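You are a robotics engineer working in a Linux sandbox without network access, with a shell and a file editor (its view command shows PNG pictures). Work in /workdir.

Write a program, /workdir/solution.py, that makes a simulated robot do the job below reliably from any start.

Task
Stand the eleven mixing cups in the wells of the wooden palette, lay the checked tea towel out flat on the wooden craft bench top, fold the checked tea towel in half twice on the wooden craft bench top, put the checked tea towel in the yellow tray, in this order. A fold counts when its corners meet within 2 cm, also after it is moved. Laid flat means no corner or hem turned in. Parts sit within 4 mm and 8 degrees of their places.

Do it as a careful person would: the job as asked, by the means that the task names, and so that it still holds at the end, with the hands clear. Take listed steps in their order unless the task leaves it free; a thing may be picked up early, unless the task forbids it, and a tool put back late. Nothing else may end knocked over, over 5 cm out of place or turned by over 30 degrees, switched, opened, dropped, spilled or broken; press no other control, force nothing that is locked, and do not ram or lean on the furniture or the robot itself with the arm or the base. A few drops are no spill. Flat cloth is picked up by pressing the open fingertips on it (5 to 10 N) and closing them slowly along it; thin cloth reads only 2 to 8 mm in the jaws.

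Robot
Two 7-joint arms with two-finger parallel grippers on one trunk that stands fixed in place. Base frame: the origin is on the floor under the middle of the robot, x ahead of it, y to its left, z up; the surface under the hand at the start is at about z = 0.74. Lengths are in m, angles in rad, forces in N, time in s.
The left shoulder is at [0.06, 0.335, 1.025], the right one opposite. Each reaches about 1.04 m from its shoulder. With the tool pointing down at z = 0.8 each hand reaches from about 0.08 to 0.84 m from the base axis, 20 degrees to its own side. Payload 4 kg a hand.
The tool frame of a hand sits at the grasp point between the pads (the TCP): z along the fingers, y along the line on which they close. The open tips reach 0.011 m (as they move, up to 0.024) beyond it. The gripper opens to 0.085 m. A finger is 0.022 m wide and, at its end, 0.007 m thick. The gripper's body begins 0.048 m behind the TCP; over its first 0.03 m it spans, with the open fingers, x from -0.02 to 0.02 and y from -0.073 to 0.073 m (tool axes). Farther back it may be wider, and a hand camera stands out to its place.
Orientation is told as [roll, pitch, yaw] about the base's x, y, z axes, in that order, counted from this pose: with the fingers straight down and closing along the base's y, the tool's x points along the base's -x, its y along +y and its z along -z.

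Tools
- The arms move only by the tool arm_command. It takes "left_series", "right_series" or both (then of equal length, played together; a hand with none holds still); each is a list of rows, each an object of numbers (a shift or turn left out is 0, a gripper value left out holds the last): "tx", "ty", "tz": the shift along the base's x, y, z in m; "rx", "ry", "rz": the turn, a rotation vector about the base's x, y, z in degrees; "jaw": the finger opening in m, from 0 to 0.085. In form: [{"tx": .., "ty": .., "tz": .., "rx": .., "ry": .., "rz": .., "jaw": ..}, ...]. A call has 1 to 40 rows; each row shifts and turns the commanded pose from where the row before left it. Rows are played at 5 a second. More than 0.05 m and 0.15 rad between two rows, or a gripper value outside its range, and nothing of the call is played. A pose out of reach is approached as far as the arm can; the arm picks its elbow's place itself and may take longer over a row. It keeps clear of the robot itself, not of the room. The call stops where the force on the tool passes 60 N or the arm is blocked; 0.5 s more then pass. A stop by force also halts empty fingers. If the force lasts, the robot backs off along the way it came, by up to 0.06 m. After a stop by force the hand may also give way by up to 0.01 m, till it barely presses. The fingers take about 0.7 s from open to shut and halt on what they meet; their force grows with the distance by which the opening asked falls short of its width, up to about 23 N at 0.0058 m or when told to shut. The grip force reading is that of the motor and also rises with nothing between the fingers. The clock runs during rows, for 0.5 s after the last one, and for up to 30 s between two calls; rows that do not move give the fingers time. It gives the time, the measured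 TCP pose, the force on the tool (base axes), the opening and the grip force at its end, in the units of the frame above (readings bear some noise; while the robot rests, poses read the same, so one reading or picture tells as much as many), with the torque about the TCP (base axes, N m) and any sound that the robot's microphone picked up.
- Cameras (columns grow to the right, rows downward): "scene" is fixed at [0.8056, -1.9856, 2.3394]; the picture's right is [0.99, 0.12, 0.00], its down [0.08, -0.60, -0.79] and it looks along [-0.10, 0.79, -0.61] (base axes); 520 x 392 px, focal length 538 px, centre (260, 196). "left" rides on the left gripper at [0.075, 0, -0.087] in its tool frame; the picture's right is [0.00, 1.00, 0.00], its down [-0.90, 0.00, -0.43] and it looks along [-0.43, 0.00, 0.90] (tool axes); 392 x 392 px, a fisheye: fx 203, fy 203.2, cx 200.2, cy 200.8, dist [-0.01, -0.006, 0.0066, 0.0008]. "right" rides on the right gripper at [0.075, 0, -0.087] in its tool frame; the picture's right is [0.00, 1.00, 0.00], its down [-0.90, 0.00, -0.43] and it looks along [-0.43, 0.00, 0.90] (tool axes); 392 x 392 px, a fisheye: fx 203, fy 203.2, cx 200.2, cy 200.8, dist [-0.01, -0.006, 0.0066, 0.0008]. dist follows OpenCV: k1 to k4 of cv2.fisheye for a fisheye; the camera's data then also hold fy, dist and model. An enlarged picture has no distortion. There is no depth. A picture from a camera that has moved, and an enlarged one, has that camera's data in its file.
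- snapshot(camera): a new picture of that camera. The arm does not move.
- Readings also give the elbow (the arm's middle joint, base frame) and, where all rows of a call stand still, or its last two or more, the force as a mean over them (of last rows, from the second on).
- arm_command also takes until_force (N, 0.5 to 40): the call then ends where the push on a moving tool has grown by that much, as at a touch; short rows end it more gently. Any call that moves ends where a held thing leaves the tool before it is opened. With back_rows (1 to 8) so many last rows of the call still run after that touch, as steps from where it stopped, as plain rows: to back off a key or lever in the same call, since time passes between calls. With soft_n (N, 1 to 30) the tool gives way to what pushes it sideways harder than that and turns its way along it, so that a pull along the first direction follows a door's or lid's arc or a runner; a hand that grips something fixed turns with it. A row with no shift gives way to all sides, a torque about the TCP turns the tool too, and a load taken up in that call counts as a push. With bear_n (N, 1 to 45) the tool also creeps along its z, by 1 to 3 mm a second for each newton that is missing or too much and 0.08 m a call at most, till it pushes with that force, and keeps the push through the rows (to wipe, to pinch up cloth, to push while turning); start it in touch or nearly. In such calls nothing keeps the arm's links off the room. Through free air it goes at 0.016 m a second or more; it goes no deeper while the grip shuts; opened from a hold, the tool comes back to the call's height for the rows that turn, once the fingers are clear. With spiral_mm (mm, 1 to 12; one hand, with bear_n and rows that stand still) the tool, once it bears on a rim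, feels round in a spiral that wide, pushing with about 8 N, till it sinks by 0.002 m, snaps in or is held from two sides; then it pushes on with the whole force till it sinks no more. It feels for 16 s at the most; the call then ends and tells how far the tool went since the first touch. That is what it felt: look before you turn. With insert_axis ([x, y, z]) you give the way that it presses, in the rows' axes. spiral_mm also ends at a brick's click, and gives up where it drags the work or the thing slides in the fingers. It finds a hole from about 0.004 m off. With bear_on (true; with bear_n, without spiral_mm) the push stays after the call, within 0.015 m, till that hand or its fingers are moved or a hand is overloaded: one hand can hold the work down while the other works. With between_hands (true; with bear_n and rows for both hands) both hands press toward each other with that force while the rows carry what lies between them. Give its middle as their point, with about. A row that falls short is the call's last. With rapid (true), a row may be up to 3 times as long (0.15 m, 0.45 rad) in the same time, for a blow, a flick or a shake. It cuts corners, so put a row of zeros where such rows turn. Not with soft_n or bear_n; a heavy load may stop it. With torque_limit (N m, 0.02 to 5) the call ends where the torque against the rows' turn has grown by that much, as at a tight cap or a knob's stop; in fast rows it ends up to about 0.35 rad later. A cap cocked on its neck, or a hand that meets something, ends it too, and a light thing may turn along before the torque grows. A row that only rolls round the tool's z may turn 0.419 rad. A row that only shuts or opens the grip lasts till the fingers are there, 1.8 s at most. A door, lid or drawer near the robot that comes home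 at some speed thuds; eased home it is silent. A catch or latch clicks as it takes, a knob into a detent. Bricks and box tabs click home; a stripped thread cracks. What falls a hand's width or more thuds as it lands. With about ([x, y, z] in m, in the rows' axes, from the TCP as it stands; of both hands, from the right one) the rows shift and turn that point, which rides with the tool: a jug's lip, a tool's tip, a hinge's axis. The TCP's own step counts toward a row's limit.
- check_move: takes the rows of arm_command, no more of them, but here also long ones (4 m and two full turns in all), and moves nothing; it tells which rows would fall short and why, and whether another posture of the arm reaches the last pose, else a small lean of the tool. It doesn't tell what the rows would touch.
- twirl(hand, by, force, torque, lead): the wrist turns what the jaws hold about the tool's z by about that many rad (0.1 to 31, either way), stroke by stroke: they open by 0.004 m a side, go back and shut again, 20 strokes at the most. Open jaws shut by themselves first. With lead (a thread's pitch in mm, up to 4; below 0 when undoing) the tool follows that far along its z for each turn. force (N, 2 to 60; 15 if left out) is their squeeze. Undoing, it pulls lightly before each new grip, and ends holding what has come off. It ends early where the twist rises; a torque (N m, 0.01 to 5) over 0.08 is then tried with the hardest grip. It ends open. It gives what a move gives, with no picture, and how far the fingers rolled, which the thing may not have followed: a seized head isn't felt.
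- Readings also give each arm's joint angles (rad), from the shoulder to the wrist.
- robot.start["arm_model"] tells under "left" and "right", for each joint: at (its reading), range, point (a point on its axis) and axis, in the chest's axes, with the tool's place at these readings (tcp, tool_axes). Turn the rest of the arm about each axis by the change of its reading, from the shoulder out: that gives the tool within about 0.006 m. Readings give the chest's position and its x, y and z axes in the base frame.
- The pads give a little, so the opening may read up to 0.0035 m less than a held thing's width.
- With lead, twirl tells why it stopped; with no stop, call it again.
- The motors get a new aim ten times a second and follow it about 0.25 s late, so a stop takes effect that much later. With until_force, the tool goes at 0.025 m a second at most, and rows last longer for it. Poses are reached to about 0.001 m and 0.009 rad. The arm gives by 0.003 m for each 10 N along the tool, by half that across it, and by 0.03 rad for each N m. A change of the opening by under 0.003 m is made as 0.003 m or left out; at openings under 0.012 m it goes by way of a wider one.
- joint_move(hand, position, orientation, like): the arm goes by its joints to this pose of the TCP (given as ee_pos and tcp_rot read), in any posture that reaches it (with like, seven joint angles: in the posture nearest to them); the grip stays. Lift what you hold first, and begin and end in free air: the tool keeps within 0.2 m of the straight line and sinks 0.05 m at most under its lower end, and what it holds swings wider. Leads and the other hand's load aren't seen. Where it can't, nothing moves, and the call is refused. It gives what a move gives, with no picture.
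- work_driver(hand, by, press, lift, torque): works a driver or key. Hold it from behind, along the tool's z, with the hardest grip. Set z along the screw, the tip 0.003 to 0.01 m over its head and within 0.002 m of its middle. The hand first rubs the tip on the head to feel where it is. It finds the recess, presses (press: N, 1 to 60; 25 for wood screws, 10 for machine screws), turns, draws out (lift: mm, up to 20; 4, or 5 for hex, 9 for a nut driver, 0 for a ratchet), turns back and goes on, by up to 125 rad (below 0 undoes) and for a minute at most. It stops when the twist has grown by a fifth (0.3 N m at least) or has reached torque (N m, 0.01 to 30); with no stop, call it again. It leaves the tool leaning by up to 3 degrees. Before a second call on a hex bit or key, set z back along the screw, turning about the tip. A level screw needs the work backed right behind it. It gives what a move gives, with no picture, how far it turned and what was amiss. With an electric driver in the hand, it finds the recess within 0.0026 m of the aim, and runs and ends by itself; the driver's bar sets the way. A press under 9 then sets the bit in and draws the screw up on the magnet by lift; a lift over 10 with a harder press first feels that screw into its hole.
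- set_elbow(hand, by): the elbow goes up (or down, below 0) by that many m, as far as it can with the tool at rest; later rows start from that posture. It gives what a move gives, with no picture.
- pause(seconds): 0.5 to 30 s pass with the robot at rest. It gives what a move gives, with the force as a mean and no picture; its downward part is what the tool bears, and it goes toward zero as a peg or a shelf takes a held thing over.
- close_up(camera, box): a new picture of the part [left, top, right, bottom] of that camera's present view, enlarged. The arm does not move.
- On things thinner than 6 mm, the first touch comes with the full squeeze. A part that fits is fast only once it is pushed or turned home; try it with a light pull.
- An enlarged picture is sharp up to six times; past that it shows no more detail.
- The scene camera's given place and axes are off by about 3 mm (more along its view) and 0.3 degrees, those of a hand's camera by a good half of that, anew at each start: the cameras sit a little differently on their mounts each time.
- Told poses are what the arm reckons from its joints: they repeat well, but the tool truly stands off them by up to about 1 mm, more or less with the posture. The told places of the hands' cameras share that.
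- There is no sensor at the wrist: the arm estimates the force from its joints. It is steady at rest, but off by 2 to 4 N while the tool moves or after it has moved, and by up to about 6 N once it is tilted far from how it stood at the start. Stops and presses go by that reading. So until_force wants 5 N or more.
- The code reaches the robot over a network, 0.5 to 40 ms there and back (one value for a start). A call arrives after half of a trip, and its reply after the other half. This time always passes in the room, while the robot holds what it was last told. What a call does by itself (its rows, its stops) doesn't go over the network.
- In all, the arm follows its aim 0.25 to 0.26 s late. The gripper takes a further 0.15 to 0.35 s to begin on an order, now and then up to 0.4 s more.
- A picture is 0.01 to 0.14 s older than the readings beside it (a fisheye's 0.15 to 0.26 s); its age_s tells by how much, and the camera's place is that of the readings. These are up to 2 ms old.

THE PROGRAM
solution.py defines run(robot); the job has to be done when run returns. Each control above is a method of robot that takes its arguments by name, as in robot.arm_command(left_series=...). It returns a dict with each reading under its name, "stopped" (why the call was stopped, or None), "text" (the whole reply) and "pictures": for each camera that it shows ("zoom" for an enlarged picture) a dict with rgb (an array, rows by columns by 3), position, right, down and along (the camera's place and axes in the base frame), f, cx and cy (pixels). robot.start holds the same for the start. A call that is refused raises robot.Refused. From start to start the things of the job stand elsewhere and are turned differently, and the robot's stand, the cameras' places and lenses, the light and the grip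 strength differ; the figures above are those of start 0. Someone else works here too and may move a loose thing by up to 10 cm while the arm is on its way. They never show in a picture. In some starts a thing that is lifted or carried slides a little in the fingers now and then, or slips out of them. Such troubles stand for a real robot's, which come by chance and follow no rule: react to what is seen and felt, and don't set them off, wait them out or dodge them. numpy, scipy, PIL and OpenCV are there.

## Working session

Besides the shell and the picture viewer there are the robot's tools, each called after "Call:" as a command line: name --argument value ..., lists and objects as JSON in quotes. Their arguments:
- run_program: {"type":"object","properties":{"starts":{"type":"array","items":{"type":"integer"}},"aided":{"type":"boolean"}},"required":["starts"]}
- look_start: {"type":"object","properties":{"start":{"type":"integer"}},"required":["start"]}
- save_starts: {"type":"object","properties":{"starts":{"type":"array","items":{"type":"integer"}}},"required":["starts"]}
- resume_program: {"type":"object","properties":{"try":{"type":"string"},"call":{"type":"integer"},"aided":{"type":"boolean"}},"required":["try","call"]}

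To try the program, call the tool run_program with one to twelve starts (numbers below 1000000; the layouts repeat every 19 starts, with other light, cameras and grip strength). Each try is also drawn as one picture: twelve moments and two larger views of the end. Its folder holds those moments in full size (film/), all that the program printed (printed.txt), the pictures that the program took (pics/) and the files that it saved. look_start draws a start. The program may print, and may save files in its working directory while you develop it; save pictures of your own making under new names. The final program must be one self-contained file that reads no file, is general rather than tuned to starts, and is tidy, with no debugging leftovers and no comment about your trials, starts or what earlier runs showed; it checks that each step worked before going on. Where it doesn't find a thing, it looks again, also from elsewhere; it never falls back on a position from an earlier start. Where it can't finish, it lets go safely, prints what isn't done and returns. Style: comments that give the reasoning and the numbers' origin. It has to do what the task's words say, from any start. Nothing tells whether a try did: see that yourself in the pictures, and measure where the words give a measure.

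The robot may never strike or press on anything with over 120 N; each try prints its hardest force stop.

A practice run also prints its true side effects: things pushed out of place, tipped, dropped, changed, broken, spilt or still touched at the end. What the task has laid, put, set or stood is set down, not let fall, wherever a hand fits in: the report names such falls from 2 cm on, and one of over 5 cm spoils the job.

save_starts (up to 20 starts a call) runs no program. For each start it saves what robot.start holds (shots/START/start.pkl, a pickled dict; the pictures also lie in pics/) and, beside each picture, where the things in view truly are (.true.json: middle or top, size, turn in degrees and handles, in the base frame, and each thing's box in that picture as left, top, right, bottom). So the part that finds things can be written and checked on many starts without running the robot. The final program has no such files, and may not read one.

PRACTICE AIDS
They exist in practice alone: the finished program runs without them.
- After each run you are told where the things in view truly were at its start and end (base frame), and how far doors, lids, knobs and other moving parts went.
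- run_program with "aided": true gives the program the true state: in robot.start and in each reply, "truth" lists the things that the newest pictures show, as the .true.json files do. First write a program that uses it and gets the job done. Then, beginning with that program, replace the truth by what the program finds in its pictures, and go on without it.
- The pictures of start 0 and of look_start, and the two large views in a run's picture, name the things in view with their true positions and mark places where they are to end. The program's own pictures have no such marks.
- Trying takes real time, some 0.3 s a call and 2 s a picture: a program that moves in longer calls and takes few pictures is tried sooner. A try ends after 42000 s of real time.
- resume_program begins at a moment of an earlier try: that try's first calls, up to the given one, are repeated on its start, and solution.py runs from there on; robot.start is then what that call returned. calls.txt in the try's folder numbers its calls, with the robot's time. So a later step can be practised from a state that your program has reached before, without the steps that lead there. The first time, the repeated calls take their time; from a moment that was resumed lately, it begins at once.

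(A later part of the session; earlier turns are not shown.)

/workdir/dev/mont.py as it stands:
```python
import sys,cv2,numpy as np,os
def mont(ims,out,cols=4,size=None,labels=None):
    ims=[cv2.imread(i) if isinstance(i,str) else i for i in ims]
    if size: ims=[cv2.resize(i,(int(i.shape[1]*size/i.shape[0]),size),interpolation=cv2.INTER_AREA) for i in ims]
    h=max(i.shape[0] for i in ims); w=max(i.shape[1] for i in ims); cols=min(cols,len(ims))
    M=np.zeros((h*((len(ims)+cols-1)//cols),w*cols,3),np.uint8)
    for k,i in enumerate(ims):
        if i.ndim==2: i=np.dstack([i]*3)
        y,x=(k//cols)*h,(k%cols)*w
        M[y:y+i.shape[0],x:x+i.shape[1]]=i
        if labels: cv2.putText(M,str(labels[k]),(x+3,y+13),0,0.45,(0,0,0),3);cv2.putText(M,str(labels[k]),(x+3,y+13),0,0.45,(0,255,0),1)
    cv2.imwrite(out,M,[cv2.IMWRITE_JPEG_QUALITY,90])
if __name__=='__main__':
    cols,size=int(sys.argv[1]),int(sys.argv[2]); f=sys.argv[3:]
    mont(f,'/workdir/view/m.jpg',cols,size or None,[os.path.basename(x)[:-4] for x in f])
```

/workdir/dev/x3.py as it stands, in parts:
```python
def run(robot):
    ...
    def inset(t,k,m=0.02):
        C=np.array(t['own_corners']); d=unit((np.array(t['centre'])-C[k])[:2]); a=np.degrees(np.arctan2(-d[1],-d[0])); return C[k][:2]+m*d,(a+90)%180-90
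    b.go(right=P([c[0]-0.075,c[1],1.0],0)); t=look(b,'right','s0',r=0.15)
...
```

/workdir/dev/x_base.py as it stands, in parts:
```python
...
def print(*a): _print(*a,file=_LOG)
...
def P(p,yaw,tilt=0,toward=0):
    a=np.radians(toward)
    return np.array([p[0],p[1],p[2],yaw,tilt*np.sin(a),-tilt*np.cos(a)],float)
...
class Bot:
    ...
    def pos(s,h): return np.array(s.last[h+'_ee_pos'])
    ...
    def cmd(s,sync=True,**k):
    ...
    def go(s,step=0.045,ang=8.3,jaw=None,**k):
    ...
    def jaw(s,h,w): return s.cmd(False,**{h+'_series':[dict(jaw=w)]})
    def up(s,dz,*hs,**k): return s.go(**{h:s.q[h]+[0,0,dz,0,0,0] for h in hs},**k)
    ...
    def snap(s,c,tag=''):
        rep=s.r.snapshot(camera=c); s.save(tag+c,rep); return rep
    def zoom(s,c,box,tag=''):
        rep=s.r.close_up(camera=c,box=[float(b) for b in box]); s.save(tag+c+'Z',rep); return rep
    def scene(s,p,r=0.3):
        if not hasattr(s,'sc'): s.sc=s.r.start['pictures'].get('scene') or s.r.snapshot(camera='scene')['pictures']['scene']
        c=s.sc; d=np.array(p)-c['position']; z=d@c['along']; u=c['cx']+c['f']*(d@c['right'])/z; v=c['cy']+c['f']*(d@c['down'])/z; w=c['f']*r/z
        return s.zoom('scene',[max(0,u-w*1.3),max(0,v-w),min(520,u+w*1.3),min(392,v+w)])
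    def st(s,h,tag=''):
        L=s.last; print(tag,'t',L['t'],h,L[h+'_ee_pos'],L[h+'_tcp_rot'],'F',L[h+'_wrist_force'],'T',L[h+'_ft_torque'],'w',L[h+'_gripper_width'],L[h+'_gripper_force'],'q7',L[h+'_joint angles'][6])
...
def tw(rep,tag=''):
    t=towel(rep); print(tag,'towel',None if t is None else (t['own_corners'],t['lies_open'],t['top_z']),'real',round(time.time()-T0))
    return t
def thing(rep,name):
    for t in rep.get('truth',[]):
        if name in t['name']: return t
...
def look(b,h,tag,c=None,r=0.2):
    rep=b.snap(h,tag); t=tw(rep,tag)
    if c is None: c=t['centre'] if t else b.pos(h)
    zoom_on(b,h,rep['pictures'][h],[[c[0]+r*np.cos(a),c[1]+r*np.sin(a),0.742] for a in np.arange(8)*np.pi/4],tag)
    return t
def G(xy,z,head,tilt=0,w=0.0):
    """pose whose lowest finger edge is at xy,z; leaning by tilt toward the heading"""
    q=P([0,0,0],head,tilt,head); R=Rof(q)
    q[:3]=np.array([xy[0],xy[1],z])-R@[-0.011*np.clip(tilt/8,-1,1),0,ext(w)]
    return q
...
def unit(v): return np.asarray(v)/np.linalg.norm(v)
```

Call:
run_program --starts '[2,5,9,14,16,18]' --aided true

```text
start 2: the program ran to its end; ended at 59 s after 26 calls; force stops 0; side effects: none; picture: runs/005_start2/film.png
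truly, at the start (base frame, m): mixing cup middle [0.368, -0.381, 0.764], turned -90.0 degrees; mixing cup middle [0.368, -0.447, 0.764], turned -90.0 degrees; mixing cup middle [0.336, -0.522, 0.764], turned 130.0 degrees; mixing cup middle [0.368, -0.579, 0.764], turned -90.0 degrees; mixing cup middle [0.424, -0.414, 0.764], turned -90.0 degrees; mixing cup middle [0.424, -0.48, 0.764], turned -90.0 degrees; mixing cup middle [0.424, -0.546, 0.764], turned -90.0 degrees; mixing cup middle [0.427, -0.349, 0.764], turned -12.0 degrees; mixing cup middle [0.48, -0.447, 0.764], turned -90.0 degrees; mixing cup middle [0.48, -0.513, 0.764], turned -90.0 degrees; mixing cup middle [0.474, -0.596, 0.764], turned -4.0 degrees; checked tea towel middle [0.599, -0.192, 0.761], its own corners [[0.572, -0.221, 0.741], [0.534, -0.13, 0.776], [0.591, -0.073, 0.741], [0.679, -0.294, 0.741]], 28% lying open; wooden craft bench top top [0.695, -0.155, 0.74], turned -90.0 degrees; towel tray top [0.519, 0.185, 0.744], turned -82.0 degrees; cup board middle [0.51, -0.48, 0.748], turned -90.0 degrees; wooden palette middle [0.6, -0.48, 0.758], turned -90.0 degrees
truly, at the end (base frame, m): mixing cup middle [0.368, -0.381, 0.764], turned -90.0 degrees; mixing cup middle [0.368, -0.447, 0.764], turned -90.0 degrees; mixing cup middle [0.336, -0.522, 0.764], turned 130.0 degrees; mixing cup middle [0.368, -0.579, 0.764], turned -90.0 degrees; mixing cup middle [0.424, -0.414, 0.764], turned -90.0 degrees; mixing cup middle [0.424, -0.48, 0.764], turned -90.0 degrees; mixing cup middle [0.424, -0.546, 0.764], turned -90.0 degrees; mixing cup middle [0.427, -0.349, 0.764], turned -12.0 degrees; mixing cup middle [0.48, -0.447, 0.764], turned -90.0 degrees; mixing cup middle [0.48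, -0.513, 0.764], turned -90.0 degrees; mixing cup middle [0.474, -0.596, 0.764], turned -4.0 degrees; checked tea towel middle [0.659, -0.15, 0.755], its own corners [[0.67, -0.094, 0.741], [0.45, -0.184, 0.743], [0.644, -0.137, 0.741], [0.795, -0.277, 0.754]], 37% lying open; wooden craft bench top top [0.695, -0.155, 0.74], turned -90.0 degrees; towel tray top [0.519, 0.185, 0.744], turned -82.0 degrees; cup board middle [0.51, -0.48, 0.748], turned -90.0 degrees; wooden palette middle [0.6, -0.48, 0.758], turned -90.0 degrees

start 5: the program ran to its end; ended at 68 s after 26 calls; force stops 0; side effects: none; picture: runs/005_start5/film.png
truly, at the start (base frame, m): mixing cup middle [0.368, -0.331, 0.764], turned -90.0 degrees; mixing cup middle [0.368, -0.397, 0.764], turned -90.0 degrees; mixing cup middle [0.336, -0.478, 0.764], turned -91.0 degrees; mixing cup middle [0.368, -0.529, 0.764], turned -90.0 degrees; mixing cup middle [0.422, -0.309, 0.764], turned -26.0 degrees; mixing cup middle [0.428, -0.379, 0.764], turned -16.0 degrees; mixing cup middle [0.416, -0.549, 0.764], turned 102.0 degrees; mixing cup middle [0.48, -0.331, 0.764], turned -90.0 degrees; mixing cup middle [0.48, -0.397, 0.764], turned -90.0 degrees; mixing cup middle [0.417, -0.488, 0.764], turned 96.0 degrees; mixing cup middle [0.48, -0.529, 0.764], turned -90.0 degrees; checked tea towel middle [0.54, -0.084, 0.758], its own corners [[0.523, -0.113, 0.741], [0.479, 0.004, 0.741], [0.54, 0.028, 0.741], [0.642, -0.193, 0.741]], 28% lying open; wooden craft bench top top [0.695, -0.105, 0.74], turned -90.0 degrees; towel tray top [0.502, 0.22, 0.744], turned -77.0 degrees; yellow tray middle [0.502, 0.22, 0.752], turned -77.0 degrees; cup board middle [0.51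, -0.43, 0.748], turned -90.0 degrees
truly, at the end (base frame, m): mixing cup middle [0.368, -0.331, 0.764], turned -90.0 degrees; mixing cup middle [0.368, -0.397, 0.764], turned -90.0 degrees; mixing cup middle [0.336, -0.478, 0.764], turned -91.0 degrees; mixing cup middle [0.368, -0.529, 0.764], turned -90.0 degrees; mixing cup middle [0.422, -0.309, 0.764], turned -26.0 degrees; mixing cup middle [0.428, -0.379, 0.764], turned -16.0 degrees; mixing cup middle [0.416, -0.549, 0.764], turned 102.0 degrees; mixing cup middle [0.48, -0.331, 0.764], turned -90.0 degrees; mixing cup middle [0.48, -0.397, 0.764], turned -90.0 degrees; mixing cup middle [0.417, -0.488, 0.764], turned 96.0 degrees; mixing cup middle [0.48, -0.529, 0.764], turned -90.0 degrees; checked tea towel middle [0.516, -0.197, 0.747], its own corners [[0.583, -0.124, 0.741], [0.373, -0.219, 0.77], [0.498, 0.004, 0.741], [0.704, -0.294, 0.741]], 53% lying open; wooden craft bench top top [0.695, -0.105, 0.74], turned -90.0 degrees; towel tray top [0.502, 0.22, 0.744], turned -77.0 degrees; cup board middle [0.51, -0.43, 0.748], turned -90.0 degrees; wooden palette middle [0.6, -0.43, 0.758], turned -90.0 degrees

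start 9: the program ran to its end; ended at 58 s after 26 calls; force stops 0; side effects: none; picture: runs/005_start9/film.png
truly, at the start (base frame, m): mixing cup middle [0.318, -0.331, 0.764], turned -90.0 degrees; mixing cup middle [0.318, -0.397, 0.764], turned -90.0 degrees; mixing cup middle [0.255, -0.47, 0.756], turned -90.0 degrees; mixing cup middle [0.318, -0.529, 0.764], turned -90.0 degrees; mixing cup middle [0.374, -0.324, 0.764], turned 180.0 degrees; mixing cup middle [0.441, -0.506, 0.764], turned 73.0 degrees; mixing cup middle [0.374, -0.496, 0.764], turned -90.0 degrees; mixing cup middle [0.43, -0.296, 0.764], turned 91.0 degrees; mixing cup middle [0.43, -0.397, 0.764], turned -90.0 degrees; mixing cup middle [0.42, -0.45, 0.764], turned -179.0 degrees; mixing cup middle [0.389, -0.548, 0.764], turned 99.0 degrees; checked tea towel middle [0.537, -0.16, 0.757], its own corners [[0.498, -0.223, 0.741], [0.468, -0.08, 0.741], [0.525, -0.077, 0.741], [0.665, -0.236, 0.741]], 32% lying open; wooden craft bench top top [0.645, -0.105, 0.74], turned -90.0 degrees; towel tray top [0.43, 0.187, 0.744], turned -87.0 degrees; yellow tray middle [0.43, 0.187, 0.752], turned -87.0 degrees; cup board middle [0.46, -0.43, 0.748], turned -90.0 degrees
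truly, at the end (base frame, m): mixing cup middle [0.318, -0.331, 0.764], turned -90.0 degrees; mixing cup middle [0.318, -0.397, 0.764], turned -90.0 degrees; mixing cup middle [0.255, -0.47, 0.756], turned -90.0 degrees; mixing cup middle [0.318, -0.529, 0.764], turned -90.0 degrees; mixing cup middle [0.374, -0.324, 0.764], turned 180.0 degrees; mixing cup middle [0.441, -0.506, 0.764], turned 73.0 degrees; mixing cup middle [0.374, -0.496, 0.764], turned -90.0 degrees; mixing cup middle [0.43, -0.296, 0.764], turned 91.0 degrees; mixing cup middle [0.43, -0.397, 0.764], turned -90.0 degrees; mixing cup middle [0.42, -0.45, 0.764], turned -179.0 degrees; mixing cup middle [0.389, -0.548, 0.764], turned 99.0 degrees; checked tea towel middle [0.621, -0.116, 0.754], its own corners [[0.595, -0.124, 0.741], [0.51, -0.149, 0.751], [0.52, -0.028, 0.742], [0.756, -0.2, 0.743]], 29% lying open; wooden craft bench top top [0.645, -0.105, 0.74], turned -90.0 degrees; towel tray top [0.43, 0.187, 0.744], turned -87.0 degrees; cup board middle [0.46, -0.43, 0.748], turned -90.0 degrees; wooden palette middle [0.55, -0.43, 0.758], turned -90.0 degrees

start 14: the program ran to its end; ended at 56 s after 26 calls; force stops 0; side effects: none; picture: runs/005_start14/film.png
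truly, at the start (base frame, m): mixing cup middle [0.308, -0.263, 0.756], turned 8.0 degrees; mixing cup middle [0.318, -0.397, 0.764], turned -90.0 degrees; mixing cup middle [0.318, -0.463, 0.764], turned -90.0 degrees; mixing cup middle [0.318, -0.529, 0.764], turned -90.0 degrees; mixing cup middle [0.375, -0.3, 0.764], turned 99.0 degrees; mixing cup middle [0.374, -0.43, 0.764], turned -90.0 degrees; mixing cup middle [0.374, -0.496, 0.764], turned -90.0 degrees; mixing cup middle [0.43, -0.331, 0.764], turned -90.0 degrees; mixing cup middle [0.43, -0.397, 0.764], turned -90.0 degrees; mixing cup middle [0.43, -0.463, 0.764], turned -90.0 degrees; mixing cup middle [0.43, -0.529, 0.764], turned -90.0 degrees; checked tea towel middle [0.496, -0.103, 0.756], its own corners [[0.459, -0.142, 0.741], [0.435, -0.01, 0.741], [0.521, -0.013, 0.751], [0.575, -0.209, 0.741]], 27% lying open; wooden craft bench top top [0.645, -0.105, 0.74], turned -90.0 degrees; towel tray top [0.401, 0.229, 0.744], turned -88.0 degrees; wooden palette middle [0.55, -0.43, 0.758], turned -90.0 degrees; cup board middle [0.46, -0.43, 0.748], turned -90.0 degrees
truly, at the end (base frame, m): mixing cup middle [0.308, -0.263, 0.756], turned 8.0 degrees; mixing cup middle [0.318, -0.397, 0.764], turned -90.0 degrees; mixing cup middle [0.318, -0.463, 0.764], turned -90.0 degrees; mixing cup middle [0.318, -0.529, 0.764], turned -90.0 degrees; mixing cup middle [0.375, -0.3, 0.764], turned 99.0 degrees; mixing cup middle [0.374, -0.43, 0.764], turned -90.0 degrees; mixing cup middle [0.374, -0.496, 0.764], turned -90.0 degrees; mixing cup middle [0.43, -0.331, 0.764], turned -90.0 degrees; mixing cup middle [0.43, -0.397, 0.764], turned -90.0 degrees; mixing cup middle [0.43, -0.463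, 0.764], turned -90.0 degrees; mixing cup middle [0.43, -0.529, 0.764], turned -90.0 degrees; checked tea towel middle [0.271, -0.047, 0.745], its own corners [[0.244, -0.009, 0.719], [0.254, -0.134, 0.755], [0.307, 0.05, 0.748], [0.259, -0.114, 0.623]], 20% lying open; wooden craft bench top top [0.645, -0.105, 0.74], turned -90.0 degrees; towel tray top [0.401, 0.229, 0.744], turned -88.0 degrees; cup board middle [0.46, -0.43, 0.748], turned -90.0 degrees; wooden palette middle [0.55, -0.43, 0.758], turned -90.0 degrees

start 16: the program ran to its end; ended at 59 s after 26 calls; force stops 0; side effects: none; picture: runs/005_start16/film.png
truly, at the start (base frame, m): mixing cup middle [0.206, -0.328, 0.756], turned -88.0 degrees; mixing cup middle [0.268, -0.397, 0.764], turned -90.0 degrees; mixing cup middle [0.247, -0.505, 0.764], turned -130.0 degrees; mixing cup middle [0.384, -0.521, 0.764], turned 14.0 degrees; mixing cup middle [0.316, -0.333, 0.764], turned 92.0 degrees; mixing cup middle [0.324, -0.43, 0.764], turned -90.0 degrees; mixing cup middle [0.324, -0.496, 0.764], turned -90.0 degrees; mixing cup middle [0.38, -0.331, 0.764], turned -90.0 degrees; mixing cup middle [0.38, -0.397, 0.764], turned -90.0 degrees; mixing cup middle [0.38, -0.463, 0.764], turned -90.0 degrees; mixing cup middle [0.322, -0.547, 0.764], turned 3.0 degrees; checked tea towel middle [0.484, -0.094, 0.758], its own corners [[0.461, -0.133, 0.741], [0.429, 0.01, 0.741], [0.45, 0.005, 0.747], [0.591, -0.185, 0.741]], 31% lying open; wooden craft bench top top [0.595, -0.105, 0.74], turned -90.0 degrees; towel tray top [0.371, 0.213, 0.744], turned -83.0 degrees; wooden palette middle [0.5, -0.43, 0.758], turned -90.0 degrees; cup board middle [0.41, -0.43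, 0.748], turned -90.0 degrees
truly, at the end (base frame, m): mixing cup middle [0.206, -0.328, 0.756], turned -88.0 degrees; mixing cup middle [0.268, -0.397, 0.764], turned -90.0 degrees; mixing cup middle [0.247, -0.505, 0.764], turned -130.0 degrees; mixing cup middle [0.384, -0.521, 0.764], turned 14.0 degrees; mixing cup middle [0.316, -0.333, 0.764], turned 92.0 degrees; mixing cup middle [0.324, -0.43, 0.764], turned -90.0 degrees; mixing cup middle [0.324, -0.496, 0.764], turned -90.0 degrees; mixing cup middle [0.38, -0.331, 0.764], turned -90.0 degrees; mixing cup middle [0.38, -0.397, 0.764], turned -90.0 degrees; mixing cup middle [0.38, -0.463, 0.764], turned -90.0 degrees; mixing cup middle [0.322, -0.547, 0.764], turned 3.0 degrees; checked tea towel middle [0.605, -0.099, 0.752], its own corners [[0.659, -0.044, 0.741], [0.407, -0.097, 0.741], [0.636, -0.067, 0.741], [0.718, -0.225, 0.741]], 40% lying open; wooden craft bench top top [0.595, -0.105, 0.74], turned -90.0 degrees; towel tray top [0.371, 0.213, 0.744], turned -83.0 degrees; wooden palette middle [0.5, -0.43, 0.758], turned -90.0 degrees; cup board middle [0.41, -0.43, 0.748], turned -90.0 degrees

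start 18: the program ran to its end; ended at 64 s after 26 calls; force stops 0; side effects: none; picture: runs/005_start18/film.png
truly, at the start (base frame, m): mixing cup middle [0.318, -0.281, 0.764], turned -90.0 degrees; mixing cup middle [0.318, -0.347, 0.764], turned -90.0 degrees; mixing cup middle [0.293, -0.404, 0.764], turned 103.0 degrees; mixing cup middle [0.256, -0.49, 0.756], turned 91.0 degrees; mixing cup middle [0.374, -0.314, 0.764], turned -90.0 degrees; mixing cup middle [0.374, -0.38, 0.764], turned -90.0 degrees; mixing cup middle [0.37, -0.488, 0.764], turned -123.0 degrees; mixing cup middle [0.43, -0.281, 0.764], turned -90.0 degrees; mixing cup middle [0.43, -0.347, 0.764], turned -90.0 degrees; mixing cup middle [0.43, -0.413, 0.764], turned -90.0 degrees; mixing cup middle [0.43, -0.479, 0.764], turned -90.0 degrees; checked tea towel middle [0.485, -0.006, 0.756], its own corners [[0.465, -0.048, 0.741], [0.43, 0.086, 0.741], [0.453, 0.09, 0.757], [0.607, -0.096, 0.741]], 28% lying open; wooden craft bench top top [0.645, -0.055, 0.74], turned -90.0 degrees; towel tray top [0.488, 0.254, 0.744], turned -74.0 degrees; yellow tray middle [0.488, 0.254, 0.752], turned -74.0 degrees; cup board middle [0.46, -0.38, 0.748], turned -90.0 degrees
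truly, at the end (base frame, m): mixing cup middle [0.318, -0.281, 0.764], turned -90.0 degrees; mixing cup middle [0.318, -0.347, 0.764], turned -90.0 degrees; mixing cup middle [0.293, -0.404, 0.764], turned 103.0 degrees; mixing cup middle [0.256, -0.49, 0.756], turned 91.0 degrees; mixing cup middle [0.374, -0.314, 0.764], turned -90.0 degrees; mixing cup middle [0.374, -0.38, 0.764], turned -90.0 degrees; mixing cup middle [0.37, -0.488, 0.764], turned -123.0 degrees; mixing cup middle [0.43, -0.281, 0.764], turned -90.0 degrees; mixing cup middle [0.43, -0.347, 0.764], turned -90.0 degrees; mixing cup middle [0.43, -0.413, 0.764], turned -90.0 degrees; mixing cup middle [0.43, -0.479, 0.764], turned -90.0 degrees; checked tea towel middle [0.476, -0.137, 0.746], its own corners [[0.526, 0.022, 0.747], [0.269, -0.163, 0.76], [0.421, -0.001, 0.741], [0.716, -0.192, 0.747]], 53% lying open; wooden craft bench top top [0.645, -0.055, 0.74], turned -90.0 degrees; towel tray top [0.488, 0.254, 0.744], turned -74.0 degrees; cup board middle [0.46, -0.38, 0.748], turned -90.0 degrees; wooden palette middle [0.55, -0.38, 0.758], turned -90.0 degrees
```

```bash
cd /workdir; grep -h -E "began|ended|!!|shut" runs/005*/log.txt | cut -c1-200;  python3 dev/mont.py 6 330 $(for d in runs/005*; do ls $d/pics/*zoom.png | sed -n '1p;2p;4p'; done)
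```

```text
began 05:57:46
shut t 24.8 right [0.5649, -0.1924, 0.7659] [-0.011, 0.0, 2.211] F [0.5, 0.8, 9.3] T [-0.31, 0.05, 0.21] w 0.0084 21.8 q7 -1.114
shut t 45.4 left [0.4595, -0.0571, 0.7672] [0.002, 0.007, 2.705] F [1.1, 1.1, 9.3] T [0.24, 0.18, -0.03] w 0.0028 23.3 q7 -0.412
   !! 49.6 stopped in row 5 (right hand): the held thing left the tool; the commanded pose is now the measured one [('stopped in row 5 (right hand)', 'the held thing left the tool; the commanded pose 
ended 06:05:16
began 05:57:51
shut t 25.1 right [0.5763, -0.1715, 0.7657] [0.0, 0.009, 2.438] F [-2.3, -0.1, 9.0] T [-0.34, -0.06, 0.01] w 0.0019 28.6 q7 -0.972
shut t 45.8 left [0.3362, -0.1136, 0.7655] [0.007, 0.011, 3.066] F [1.6, 0.5, 8.6] T [-0.01, 0.07, 0.07] w 0.0 19.0 q7 -0.995
   !! 46.6 stopped in row 1 (left hand): the held thing left the tool; the commanded pose is now the measured one [('stopped in row 1 (left hand)', 'the held thing left the tool; the commanded pose is
ended 06:04:38
began 05:57:51
shut t 28.8 right [0.5926, -0.0852, 0.767] [0.0, 0.005, 2.506] F [-2.3, 0.2, 8.3] T [-0.14, -0.17, -0.01] w 0.0024 12.3 q7 -1.065
shut t 52.9 left [0.4204, -0.0887, 0.7653] [0.005, 0.007, 3.131] F [1.2, -0.1, 8.9] T [0.17, 0.24, -0.1] w 0.0019 10.1 q7 -0.846
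ended 06:06:32
began 05:57:45
shut t 23.0 right [0.6689, -0.278, 0.7664] [-0.009, 0.007, 2.239] F [-0.3, 1.7, 9.4] T [-0.09, -0.22, -0.2] w 0.002 26.6 q7 -0.88
   !! 40.3  [('left hand out of reach, approached as far as the arm can', 'row 10 (row 10: the arm would meet the other arm; short by 0.019 m and 0.122 rad)')]
   !! 41.6  [('left hand out of reach, approached as far as the arm can', 'row 1 (row 1: the arm would meet the other arm; short by 0.036 m and 0.122 rad)')]
shut t 45.1 left [0.4425, -0.1382, 0.8878] [-0.003, 0.0, 2.777] F [-1.0, 0.8, -0.4] T [0.06, -0.3, 0.16] w 0.0 29.8 q7 -0.916
   !! 47.4  [('left hand out of reach, approached as far as the arm can', 'row 1 (row 1: the arm would meet the other arm; short by 0.008 m and 0.07 rad)')]
ended 06:04:49
began 05:57:50
shut t 29.4 right [0.6302, -0.1762, 0.7663] [-0.009, 0.002, 2.325] F [-0.5, 0.5, 8.5] T [0.35, -0.15, 0.05] w 0.0056 5.7 q7 -1.021
shut t 55.8 left [0.4799, -0.0397, 0.7671] [0.007, 0.007, 2.538] F [-2.0, -0.1, 9.3] T [-0.33, -0.26, 0.01] w 0.0053 3.9 q7 -0.202
ended 06:07:08
began 05:57:51
shut t 22.3 right [0.65, -0.2259, 0.7665] [-0.005, 0.009, 2.604] F [-0.9, -1.8, 9.8] T [0.32, -0.02, 0.1] w 0.0011 41.5 q7 -0.684
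   !! 40.4  [('left hand out of reach, approached as far as the arm can', 'row 11 (row 11: the arm would meet the other arm; short by 0.009 m and 0.07 rad)')]
   !! 42.8  [('left hand out of reach, approached as far as the arm can', 'row 1 (row 1: the arm would meet the other arm; short by 0.038 m and 0.105 rad)')]
shut t 45.6 left [0.4353, -0.1233, 0.8854] [-0.004, -0.004, 3.025] F [-1.0, -0.8, 1.6] T [0.14, -0.19, 0.14] w 0.0 33.6 q7 -1.326
   !! 48.2  [('left hand out of reach, approached as far as the arm can', 'row 1 (row 1: the arm would meet the other arm; short by 0.011 m and 0.017 rad)')]
ended 06:04:47
```

View /workdir/view/m.jpg

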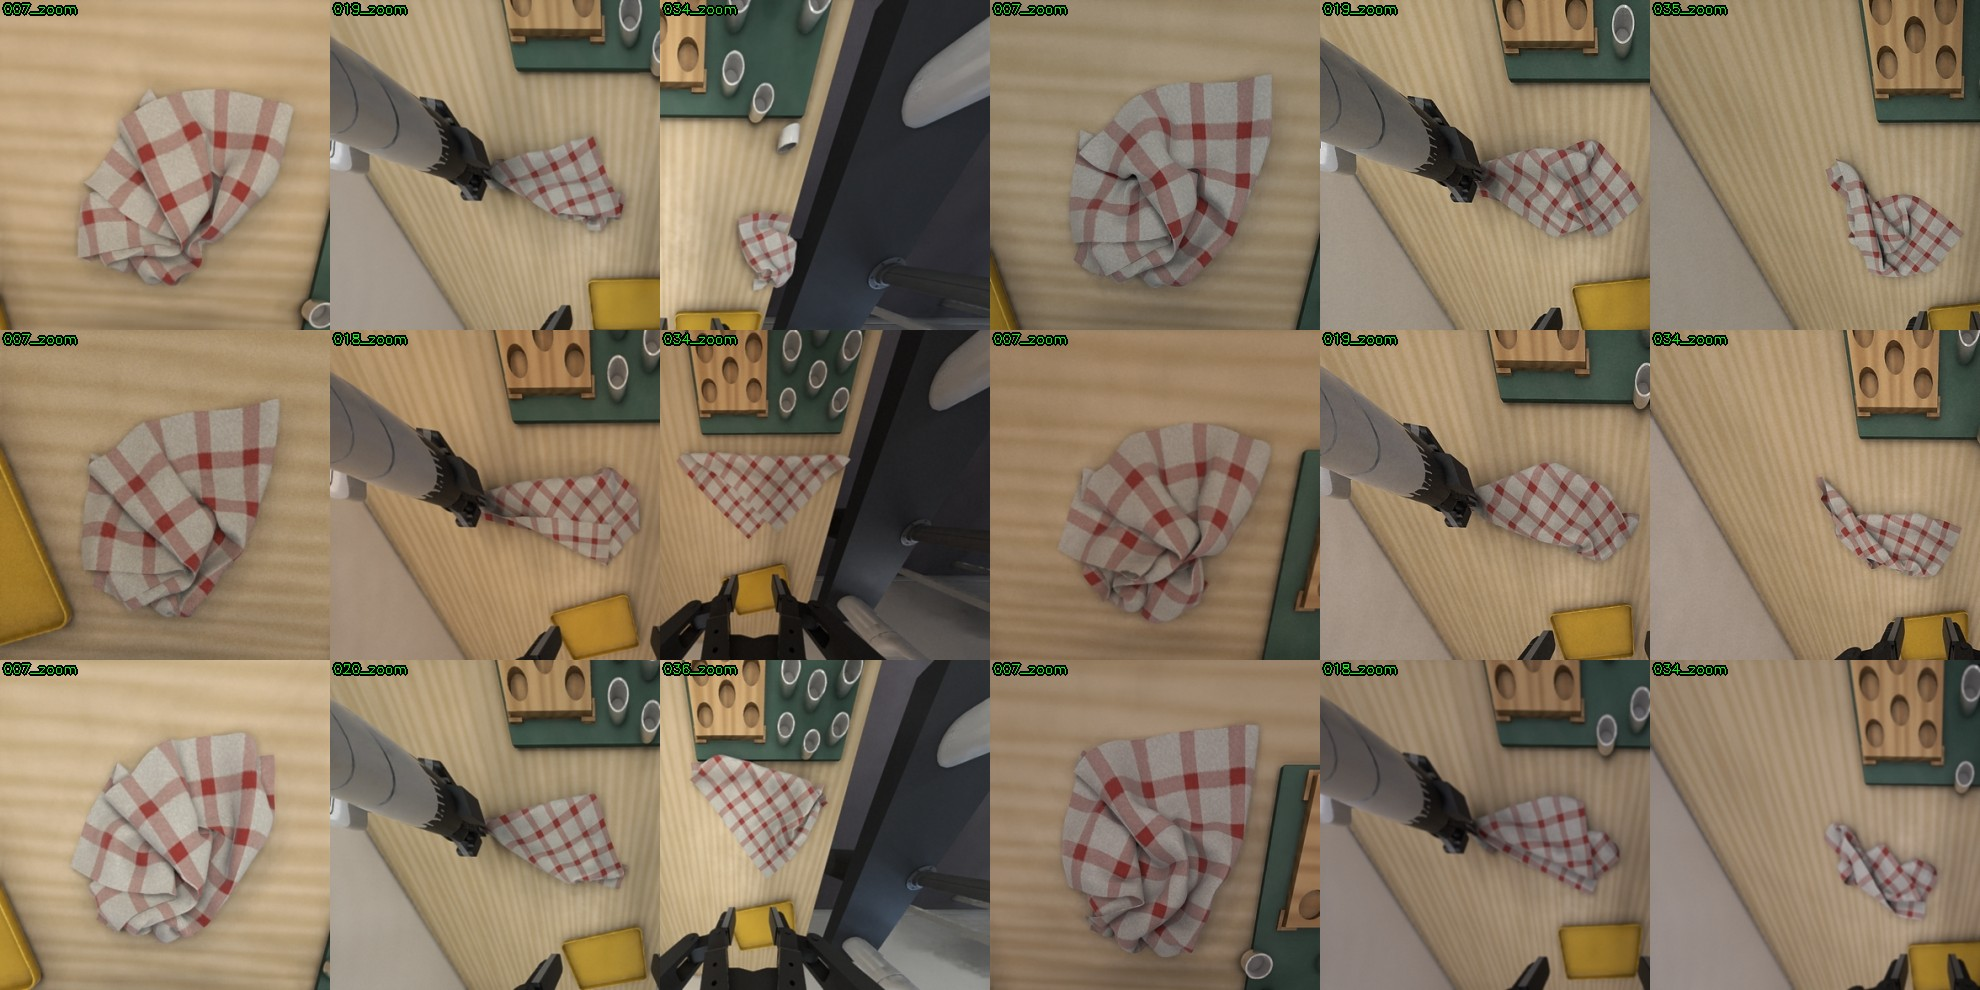

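```bash
cd /workdir
cat > dev/vis.py <<'E'
import numpy as np,cv2,pickle,glob,json
from mont import mont
def project(pic,X):
    d=np.asarray(X,float)-pic['position']; x,y,z=d@pic['right'],d@pic['down'],d@pic['along']
    if pic.get('model')=='fisheye':
        r=np.hypot(x,y)+1e-12; t=np.arctan2(r,z); k=pic['dist']; s=t*(1+k[0]*t**2+k[1]*t**4+k[2]*t**6+k[3]*t**8)/r
        return np.stack([pic['cx']+pic['f']*x*s,pic['cy']+pic['fy']*y*s],-1)
    return np.stack([pic['cx']+pic['f']*x/z,pic['cy']+pic['f']*y/z],-1)
def ortho(pic,c,r,res,z=0.742):
    n=int(2*r/res); g=(np.arange(n)-n/2)*res
    X=np.stack([*np.meshgrid(c[0]+g,c[1]+g,indexing='ij'),np.full((n,n),z)],-1)
    uv=project(pic,X).astype(np.float32)
    return cv2.remap(pic['rgb'],uv[...,0],uv[...,1],cv2.INTER_CUBIC)
def load(f):
    r=pickle.load(open(f,'rb')); return next(iter(r['pictures'].values())),r
def loadpng(f):
    p={k:(np.array(v) if isinstance(v,list) else v) for k,v in json.load(open(f[:-4]+'.json')).items()}; p['rgb']=cv2.imread(f)[...,::-1].copy(); return p
def towel(rep):
    for t in rep.get('truth',[]):
        if 'tea towel' in t['name']: return t
E
cd dev; grep -h hang ../runs/005*/log.txt; python3 - <<'E'
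from vis import *
ims=[]
for s in (18,5):
    p,r=load(glob.glob(f'../runs/005_start{s}/*s2leftZ.pkl')[0]); t=towel(r); c=t['centre']
    o=ortho(p,c,0.27,0.0006)[...,::-1].copy()
    for k,q in enumerate(t['own_corners']): 
        u=(int((q[1]-c[1])/0.0006+450),int((q[0]-c[0])/0.0006+450)); cv2.circle(o,u,3,(255,0,0),1); cv2.putText(o,str(k),u,0,0.7,(255,0,0))
    ims.append(o[:,150:800])
p,r=load(glob.glob(f'../runs/005_start18/*s0rightZ.pkl')[0]); t=towel(r); c=t['centre']; ims.append(ortho(p,c,0.15,0.0005)[...,::-1])
mont(ims,'../view/m.jpg')
E
```

```text
hang towel ([[0.358, -0.101, 0.951], [0.277, -0.052, 0.79], [0.317, -0.097, 0.863], [0.381, -0.103, 1.122]], 0.16, 1.188) real 170
hang towel ([[0.344, -0.12, 0.912], [0.258, -0.061, 0.762], [0.407, -0.062, 0.879], [0.36, -0.068, 1.172]], 0.16, 1.196) real 161
hang towel ([[0.375, -0.069, 0.902], [0.365, -0.071, 0.741], [0.267, -0.084, 0.871], [0.384, -0.037, 1.185]], 0.15, 1.194) real 217
hang towel ([[0.41, -0.103, 0.926], [0.372, -0.212, 0.741], [0.425, -0.187, 0.84], [0.429, -0.117, 1.183]], 0.11, 1.195) real 157
hang towel ([[0.388, -0.125, 0.943], [0.34, -0.059, 0.768], [0.397, -0.129, 0.849], [0.414, -0.133, 1.147]], 0.15, 1.191) real 241
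hang towel ([[0.391, -0.123, 0.91], [0.343, -0.137, 0.77], [0.341, -0.031, 0.873], [0.411, -0.111, 1.142]], 0.14, 1.185) real 152
```

View /workdir/view/m.jpg

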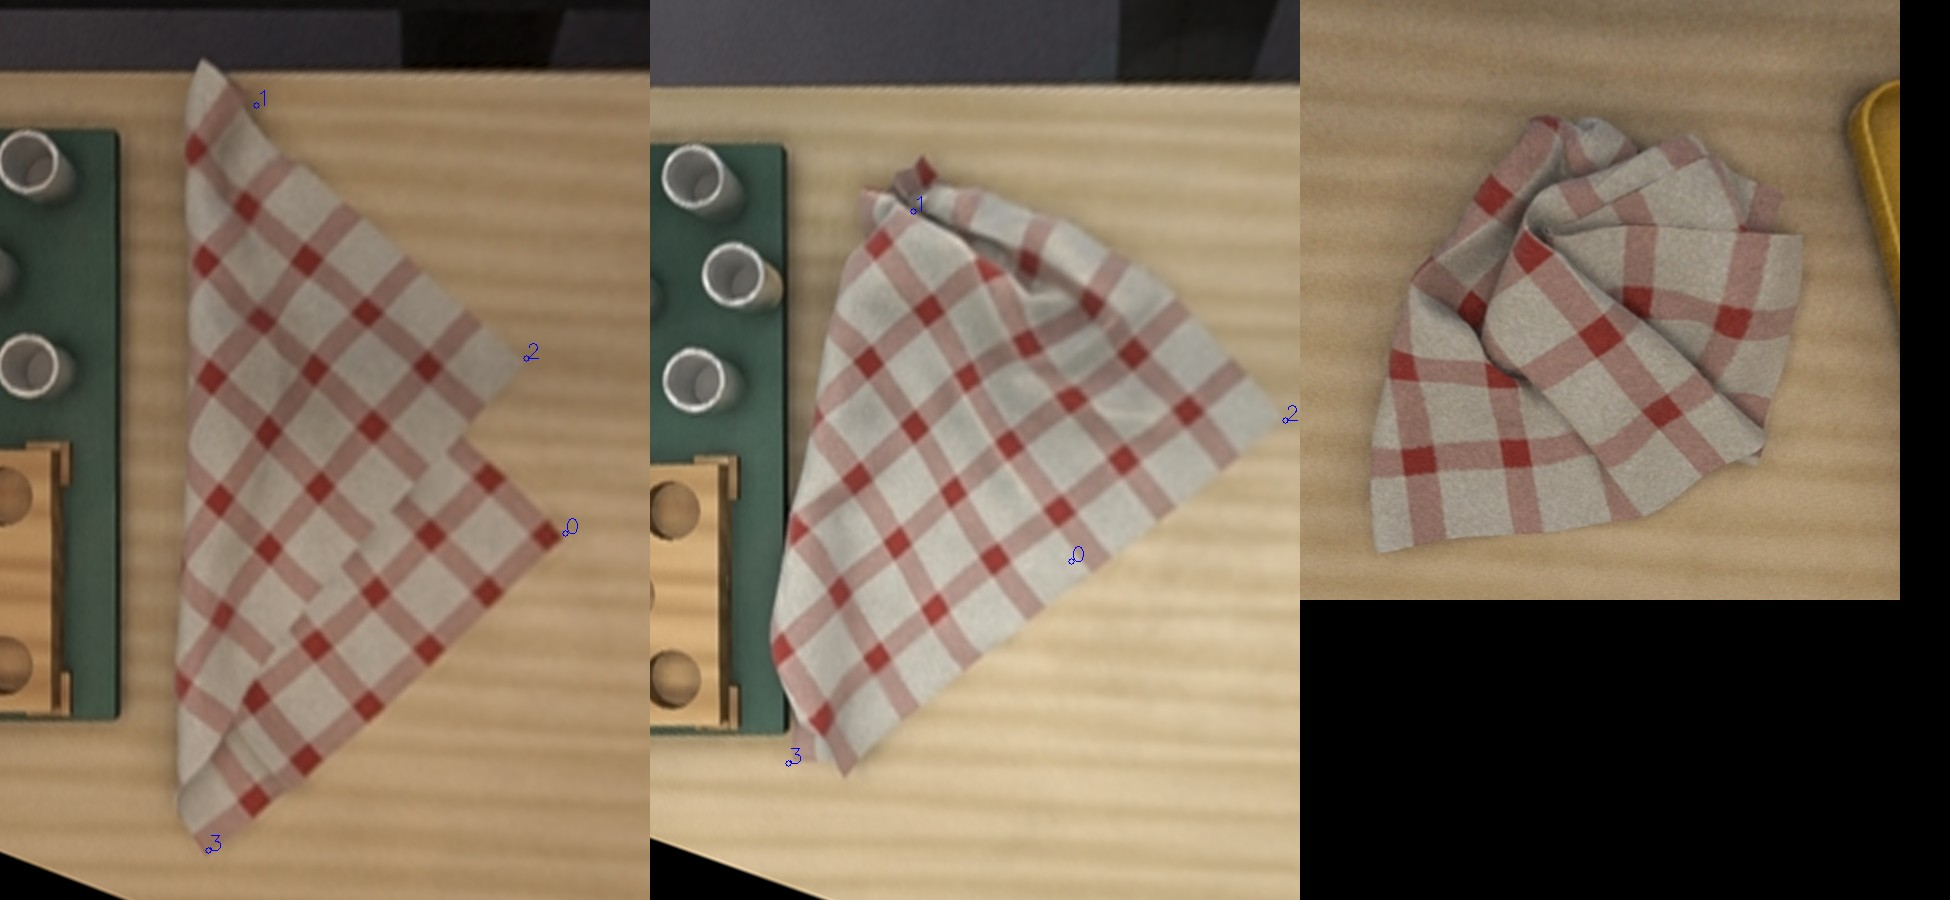

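```bash
cd /workdir
cat >> dev/x_base.py <<'E'
def hdg(v): return float(np.degrees(np.arctan2(v[1],v[0])))
def fit_head(h,xy,hd,final=None):
    az=hdg([xy[0]-0.06,xy[1]-(0.335 if h=='left' else -0.335)])
    return az+(hd-az+90)%180-90
def pinch2(b,S,w=0.04,F=9,n=6):
    b.go(**{h:[G(xy,z,hd,tl,w) for z in (0.81,0.765,0.746)] for h,(xy,hd,tl) in S.items()},jaw=w)
    rows=[dict(jaw=w)]*3+[dict(jaw=float(x)) for x in np.linspace(w,0,n+1)[1:]]+[dict(jaw=0)]*3
    b.cmd(**{h+'_series':rows for h in S},bear_n=F)
    for h in S: b.st(h,'shut')
    b.up(0.012,*S)
    for h in S: b.st(h,'lifted')
    return all(b.last[h+'_gripper_width']>0.0005 for h in S)
def tray_to(b,tr,dy):
    a=np.radians(tr['yaw']+90); c=np.array(tr['top'][:2]); g=c-0.108*np.array([-np.sin(a),np.cos(a)]); hd=np.degrees(a)
    b.go(left=[G(g,z,hd) for z in (0.82,0.77,0.749)],jaw=0.035); b.cmd(False,left_series=[dict(jaw=0)]*3); b.st('left','tray')
    b.go(left=G(g+[0,dy],0.750,hd),step=0.02); b.st('left','tray'); b.jaw('left',0.03); b.up(0.08,'left')
def top(b,c,tag,r=0.23,h='left'):
    o='right' if h=='left' else 'left'
    b.go(**{h:P([c[0]-0.075,c[1],1.07],0),o:P([0.42,-0.42 if o=='right' else 0.3,1.0],0)},jaw=0.06,rapid=True,step=0.08,ang=20)
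    return look(b,h,tag,c,r)
def relay(b,C,kL,kR,ex,yc,w=0.04,din=0.014,dside=0.018):
    e=unit(C[kL,:2]-C[kR,:2]); n=np.array([-e[1],e[0]]); s=np.sign((C.mean(0)-C[kL])[:2]@n); n=n*s   # s=+1: body on near side
    W,D=(0.29,0.38) if kL+kR==3 else (0.38,0.29)
    gL=C[kL,:2]+n*din-e*dside; gR=C[kR,:2]+n*din+e*dside
    hL=fit_head('left',gL,hdg(e)); hR=fit_head('right',gR,hdg(e)); turn=90-hdg(e)%360
    b.go(left=G(gL,0.88,hL),right=G(gR,0.88,hR),rapid=True,step=0.08,ang=20)
    ok=pinch2(b,{'left':(gL,hL,0),'right':(gR,hR,0)},w)
    b.zoom('left',[130,160,270,300]); b.zoom('right',[130,160,270,300])
    m0=(gL+gR)/2; x0=ex+0.0 if s>0 else ex+D+0.08; m1=np.array([x0,yc]); d=min(np.linalg.norm(gL-gR),W-0.06)/2
    def both(m,z,f,d):
        a=np.radians(hdg(e)+turn*f); v=np.array([np.cos(a),np.sin(a)])*d
        return G(m+v,z,hL+turn*f),G(m-v,z,hR+turn*f)
    T=[both(m0+(m1-m0)*f,0.78+(D-0.02)*np.sqrt(f),f,d) for f in np.linspace(0,1,5)]
    b.go(left=[t[0] for t in T],right=[t[1] for t in T]); tw(b.last,'up')
    b.cmd(left_series=[dict(ty=0.004)]*8,right_series=[dict(ty=-0.004)]*8,until_force=6); b.st('left'); b.st('right')
    tw(b.scene([x0,yc,0.95]),'taut'); d=(b.pos('left')-b.pos('right'))[1]/2-0.005; print('span',2*d)
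    x1=ex+0.04+D-0.015 if s>0 else ex+0.055
    T=[both(np.array([x,yc]),z,1,d) for x,z in ((x0+s*0.02,0.74+D-0.02),(x1-s*0.05,0.775),(x1,0.747))]
    b.go(left=[t[0] for t in T],right=[t[1] for t in T],step=0.03); tw(b.zoom('left',[130,160,270,300]),'laid')
    b.cmd(False,left_series=[dict(jaw=0.04)],right_series=[dict(jaw=0.04)]); tw(b.zoom('left',[130,160,270,300]),'open'); b.zoom('right',[130,160,270,300])
    b.up(0.08,*H)
E
cat > dev/x4.py <<'E'
def run(robot):
    b=Bot(robot); ex,y0,y1=0.25,-0.245,0.111
    rep=b.snap('scene'); tr=thing(rep,'towel tray')
    b.go(left=P([0.5,0.1,0.95],0),rapid=True,ang=20)
    tray_to(b,tr,y0+0.5-y1); yc=y0+0.25
    t=top(b,[ex+0.22,yc],'a'); relay(b,np.array(t['own_corners']),0,3,ex,yc)
    t=top(b,[ex+0.22,yc],'b'); relay(b,np.array(t['own_corners']),1,0,ex,yc)
    t=top(b,[ex+0.2,yc],'c')
E
cat dev/x_base.py dev/x4.py > solution.py
```

```text
(no output)
```

Call:
resume_program --try "runs/005_start18" --call 26 --aided true

```text
start 18: the program ran to its end; ended at 137 s after 47 calls; force stops 0; side effects: towel tray was pushed out of place; picture: runs/006_start18/film.png
truly, at the start (base frame, m): mixing cup middle [0.318, -0.281, 0.764], turned -90.0 degrees; mixing cup middle [0.318, -0.347, 0.764], turned -90.0 degrees; mixing cup middle [0.293, -0.404, 0.764], turned 103.0 degrees; mixing cup middle [0.256, -0.49, 0.756], turned 91.0 degrees; mixing cup middle [0.374, -0.314, 0.764], turned -90.0 degrees; mixing cup middle [0.374, -0.38, 0.764], turned -90.0 degrees; mixing cup middle [0.37, -0.488, 0.764], turned -123.0 degrees; mixing cup middle [0.43, -0.281, 0.764], turned -90.0 degrees; mixing cup middle [0.43, -0.347, 0.764], turned -90.0 degrees; mixing cup middle [0.43, -0.413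, 0.764], turned -90.0 degrees; mixing cup middle [0.43, -0.479, 0.764], turned -90.0 degrees; checked tea towel middle [0.485, -0.006, 0.756], its own corners [[0.465, -0.048, 0.741], [0.43, 0.086, 0.741], [0.453, 0.09, 0.757], [0.607, -0.096, 0.741]], 28% lying open; wooden craft bench top top [0.645, -0.055, 0.74], turned -90.0 degrees; towel tray top [0.488, 0.254, 0.744], turned -74.0 degrees; yellow tray middle [0.488, 0.254, 0.752], turned -74.0 degrees; cup board middle [0.46, -0.38, 0.748], turned -90.0 degrees
truly, at the end (base frame, m): mixing cup middle [0.318, -0.281, 0.764], turned -90.0 degrees; mixing cup middle [0.318, -0.347, 0.764], turned -90.0 degrees; mixing cup middle [0.293, -0.404, 0.764], turned 103.0 degrees; mixing cup middle [0.256, -0.49, 0.756], turned 91.0 degrees; mixing cup middle [0.374, -0.314, 0.764], turned -90.0 degrees; mixing cup middle [0.374, -0.38, 0.764], turned -90.0 degrees; mixing cup middle [0.37, -0.488, 0.764], turned -123.0 degrees; mixing cup middle [0.43, -0.281, 0.764], turned -90.0 degrees; mixing cup middle [0.43, -0.347, 0.764], turned -90.0 degrees; mixing cup middle [0.43, -0.413, 0.764], turned -90.0 degrees; mixing cup middle [0.43, -0.479, 0.764], turned -90.0 degrees; checked tea towel middle [0.432, 0.126, 0.745], its own corners [[0.677, 0.15, 0.741], [0.396, 0.196, 0.741], [0.211, 0.095, 0.711], [0.446, 0.001, 0.749]], 50% lying open; wooden craft bench top top [0.645, -0.055, 0.74], turned -90.0 degrees; towel tray top [0.487, 0.398, 0.744], turned -74.0 degrees; cup board middle [0.46, -0.38, 0.748], turned -90.0 degrees; wooden palette middle [0.55, -0.38, 0.758], turned -90.0 degrees
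```

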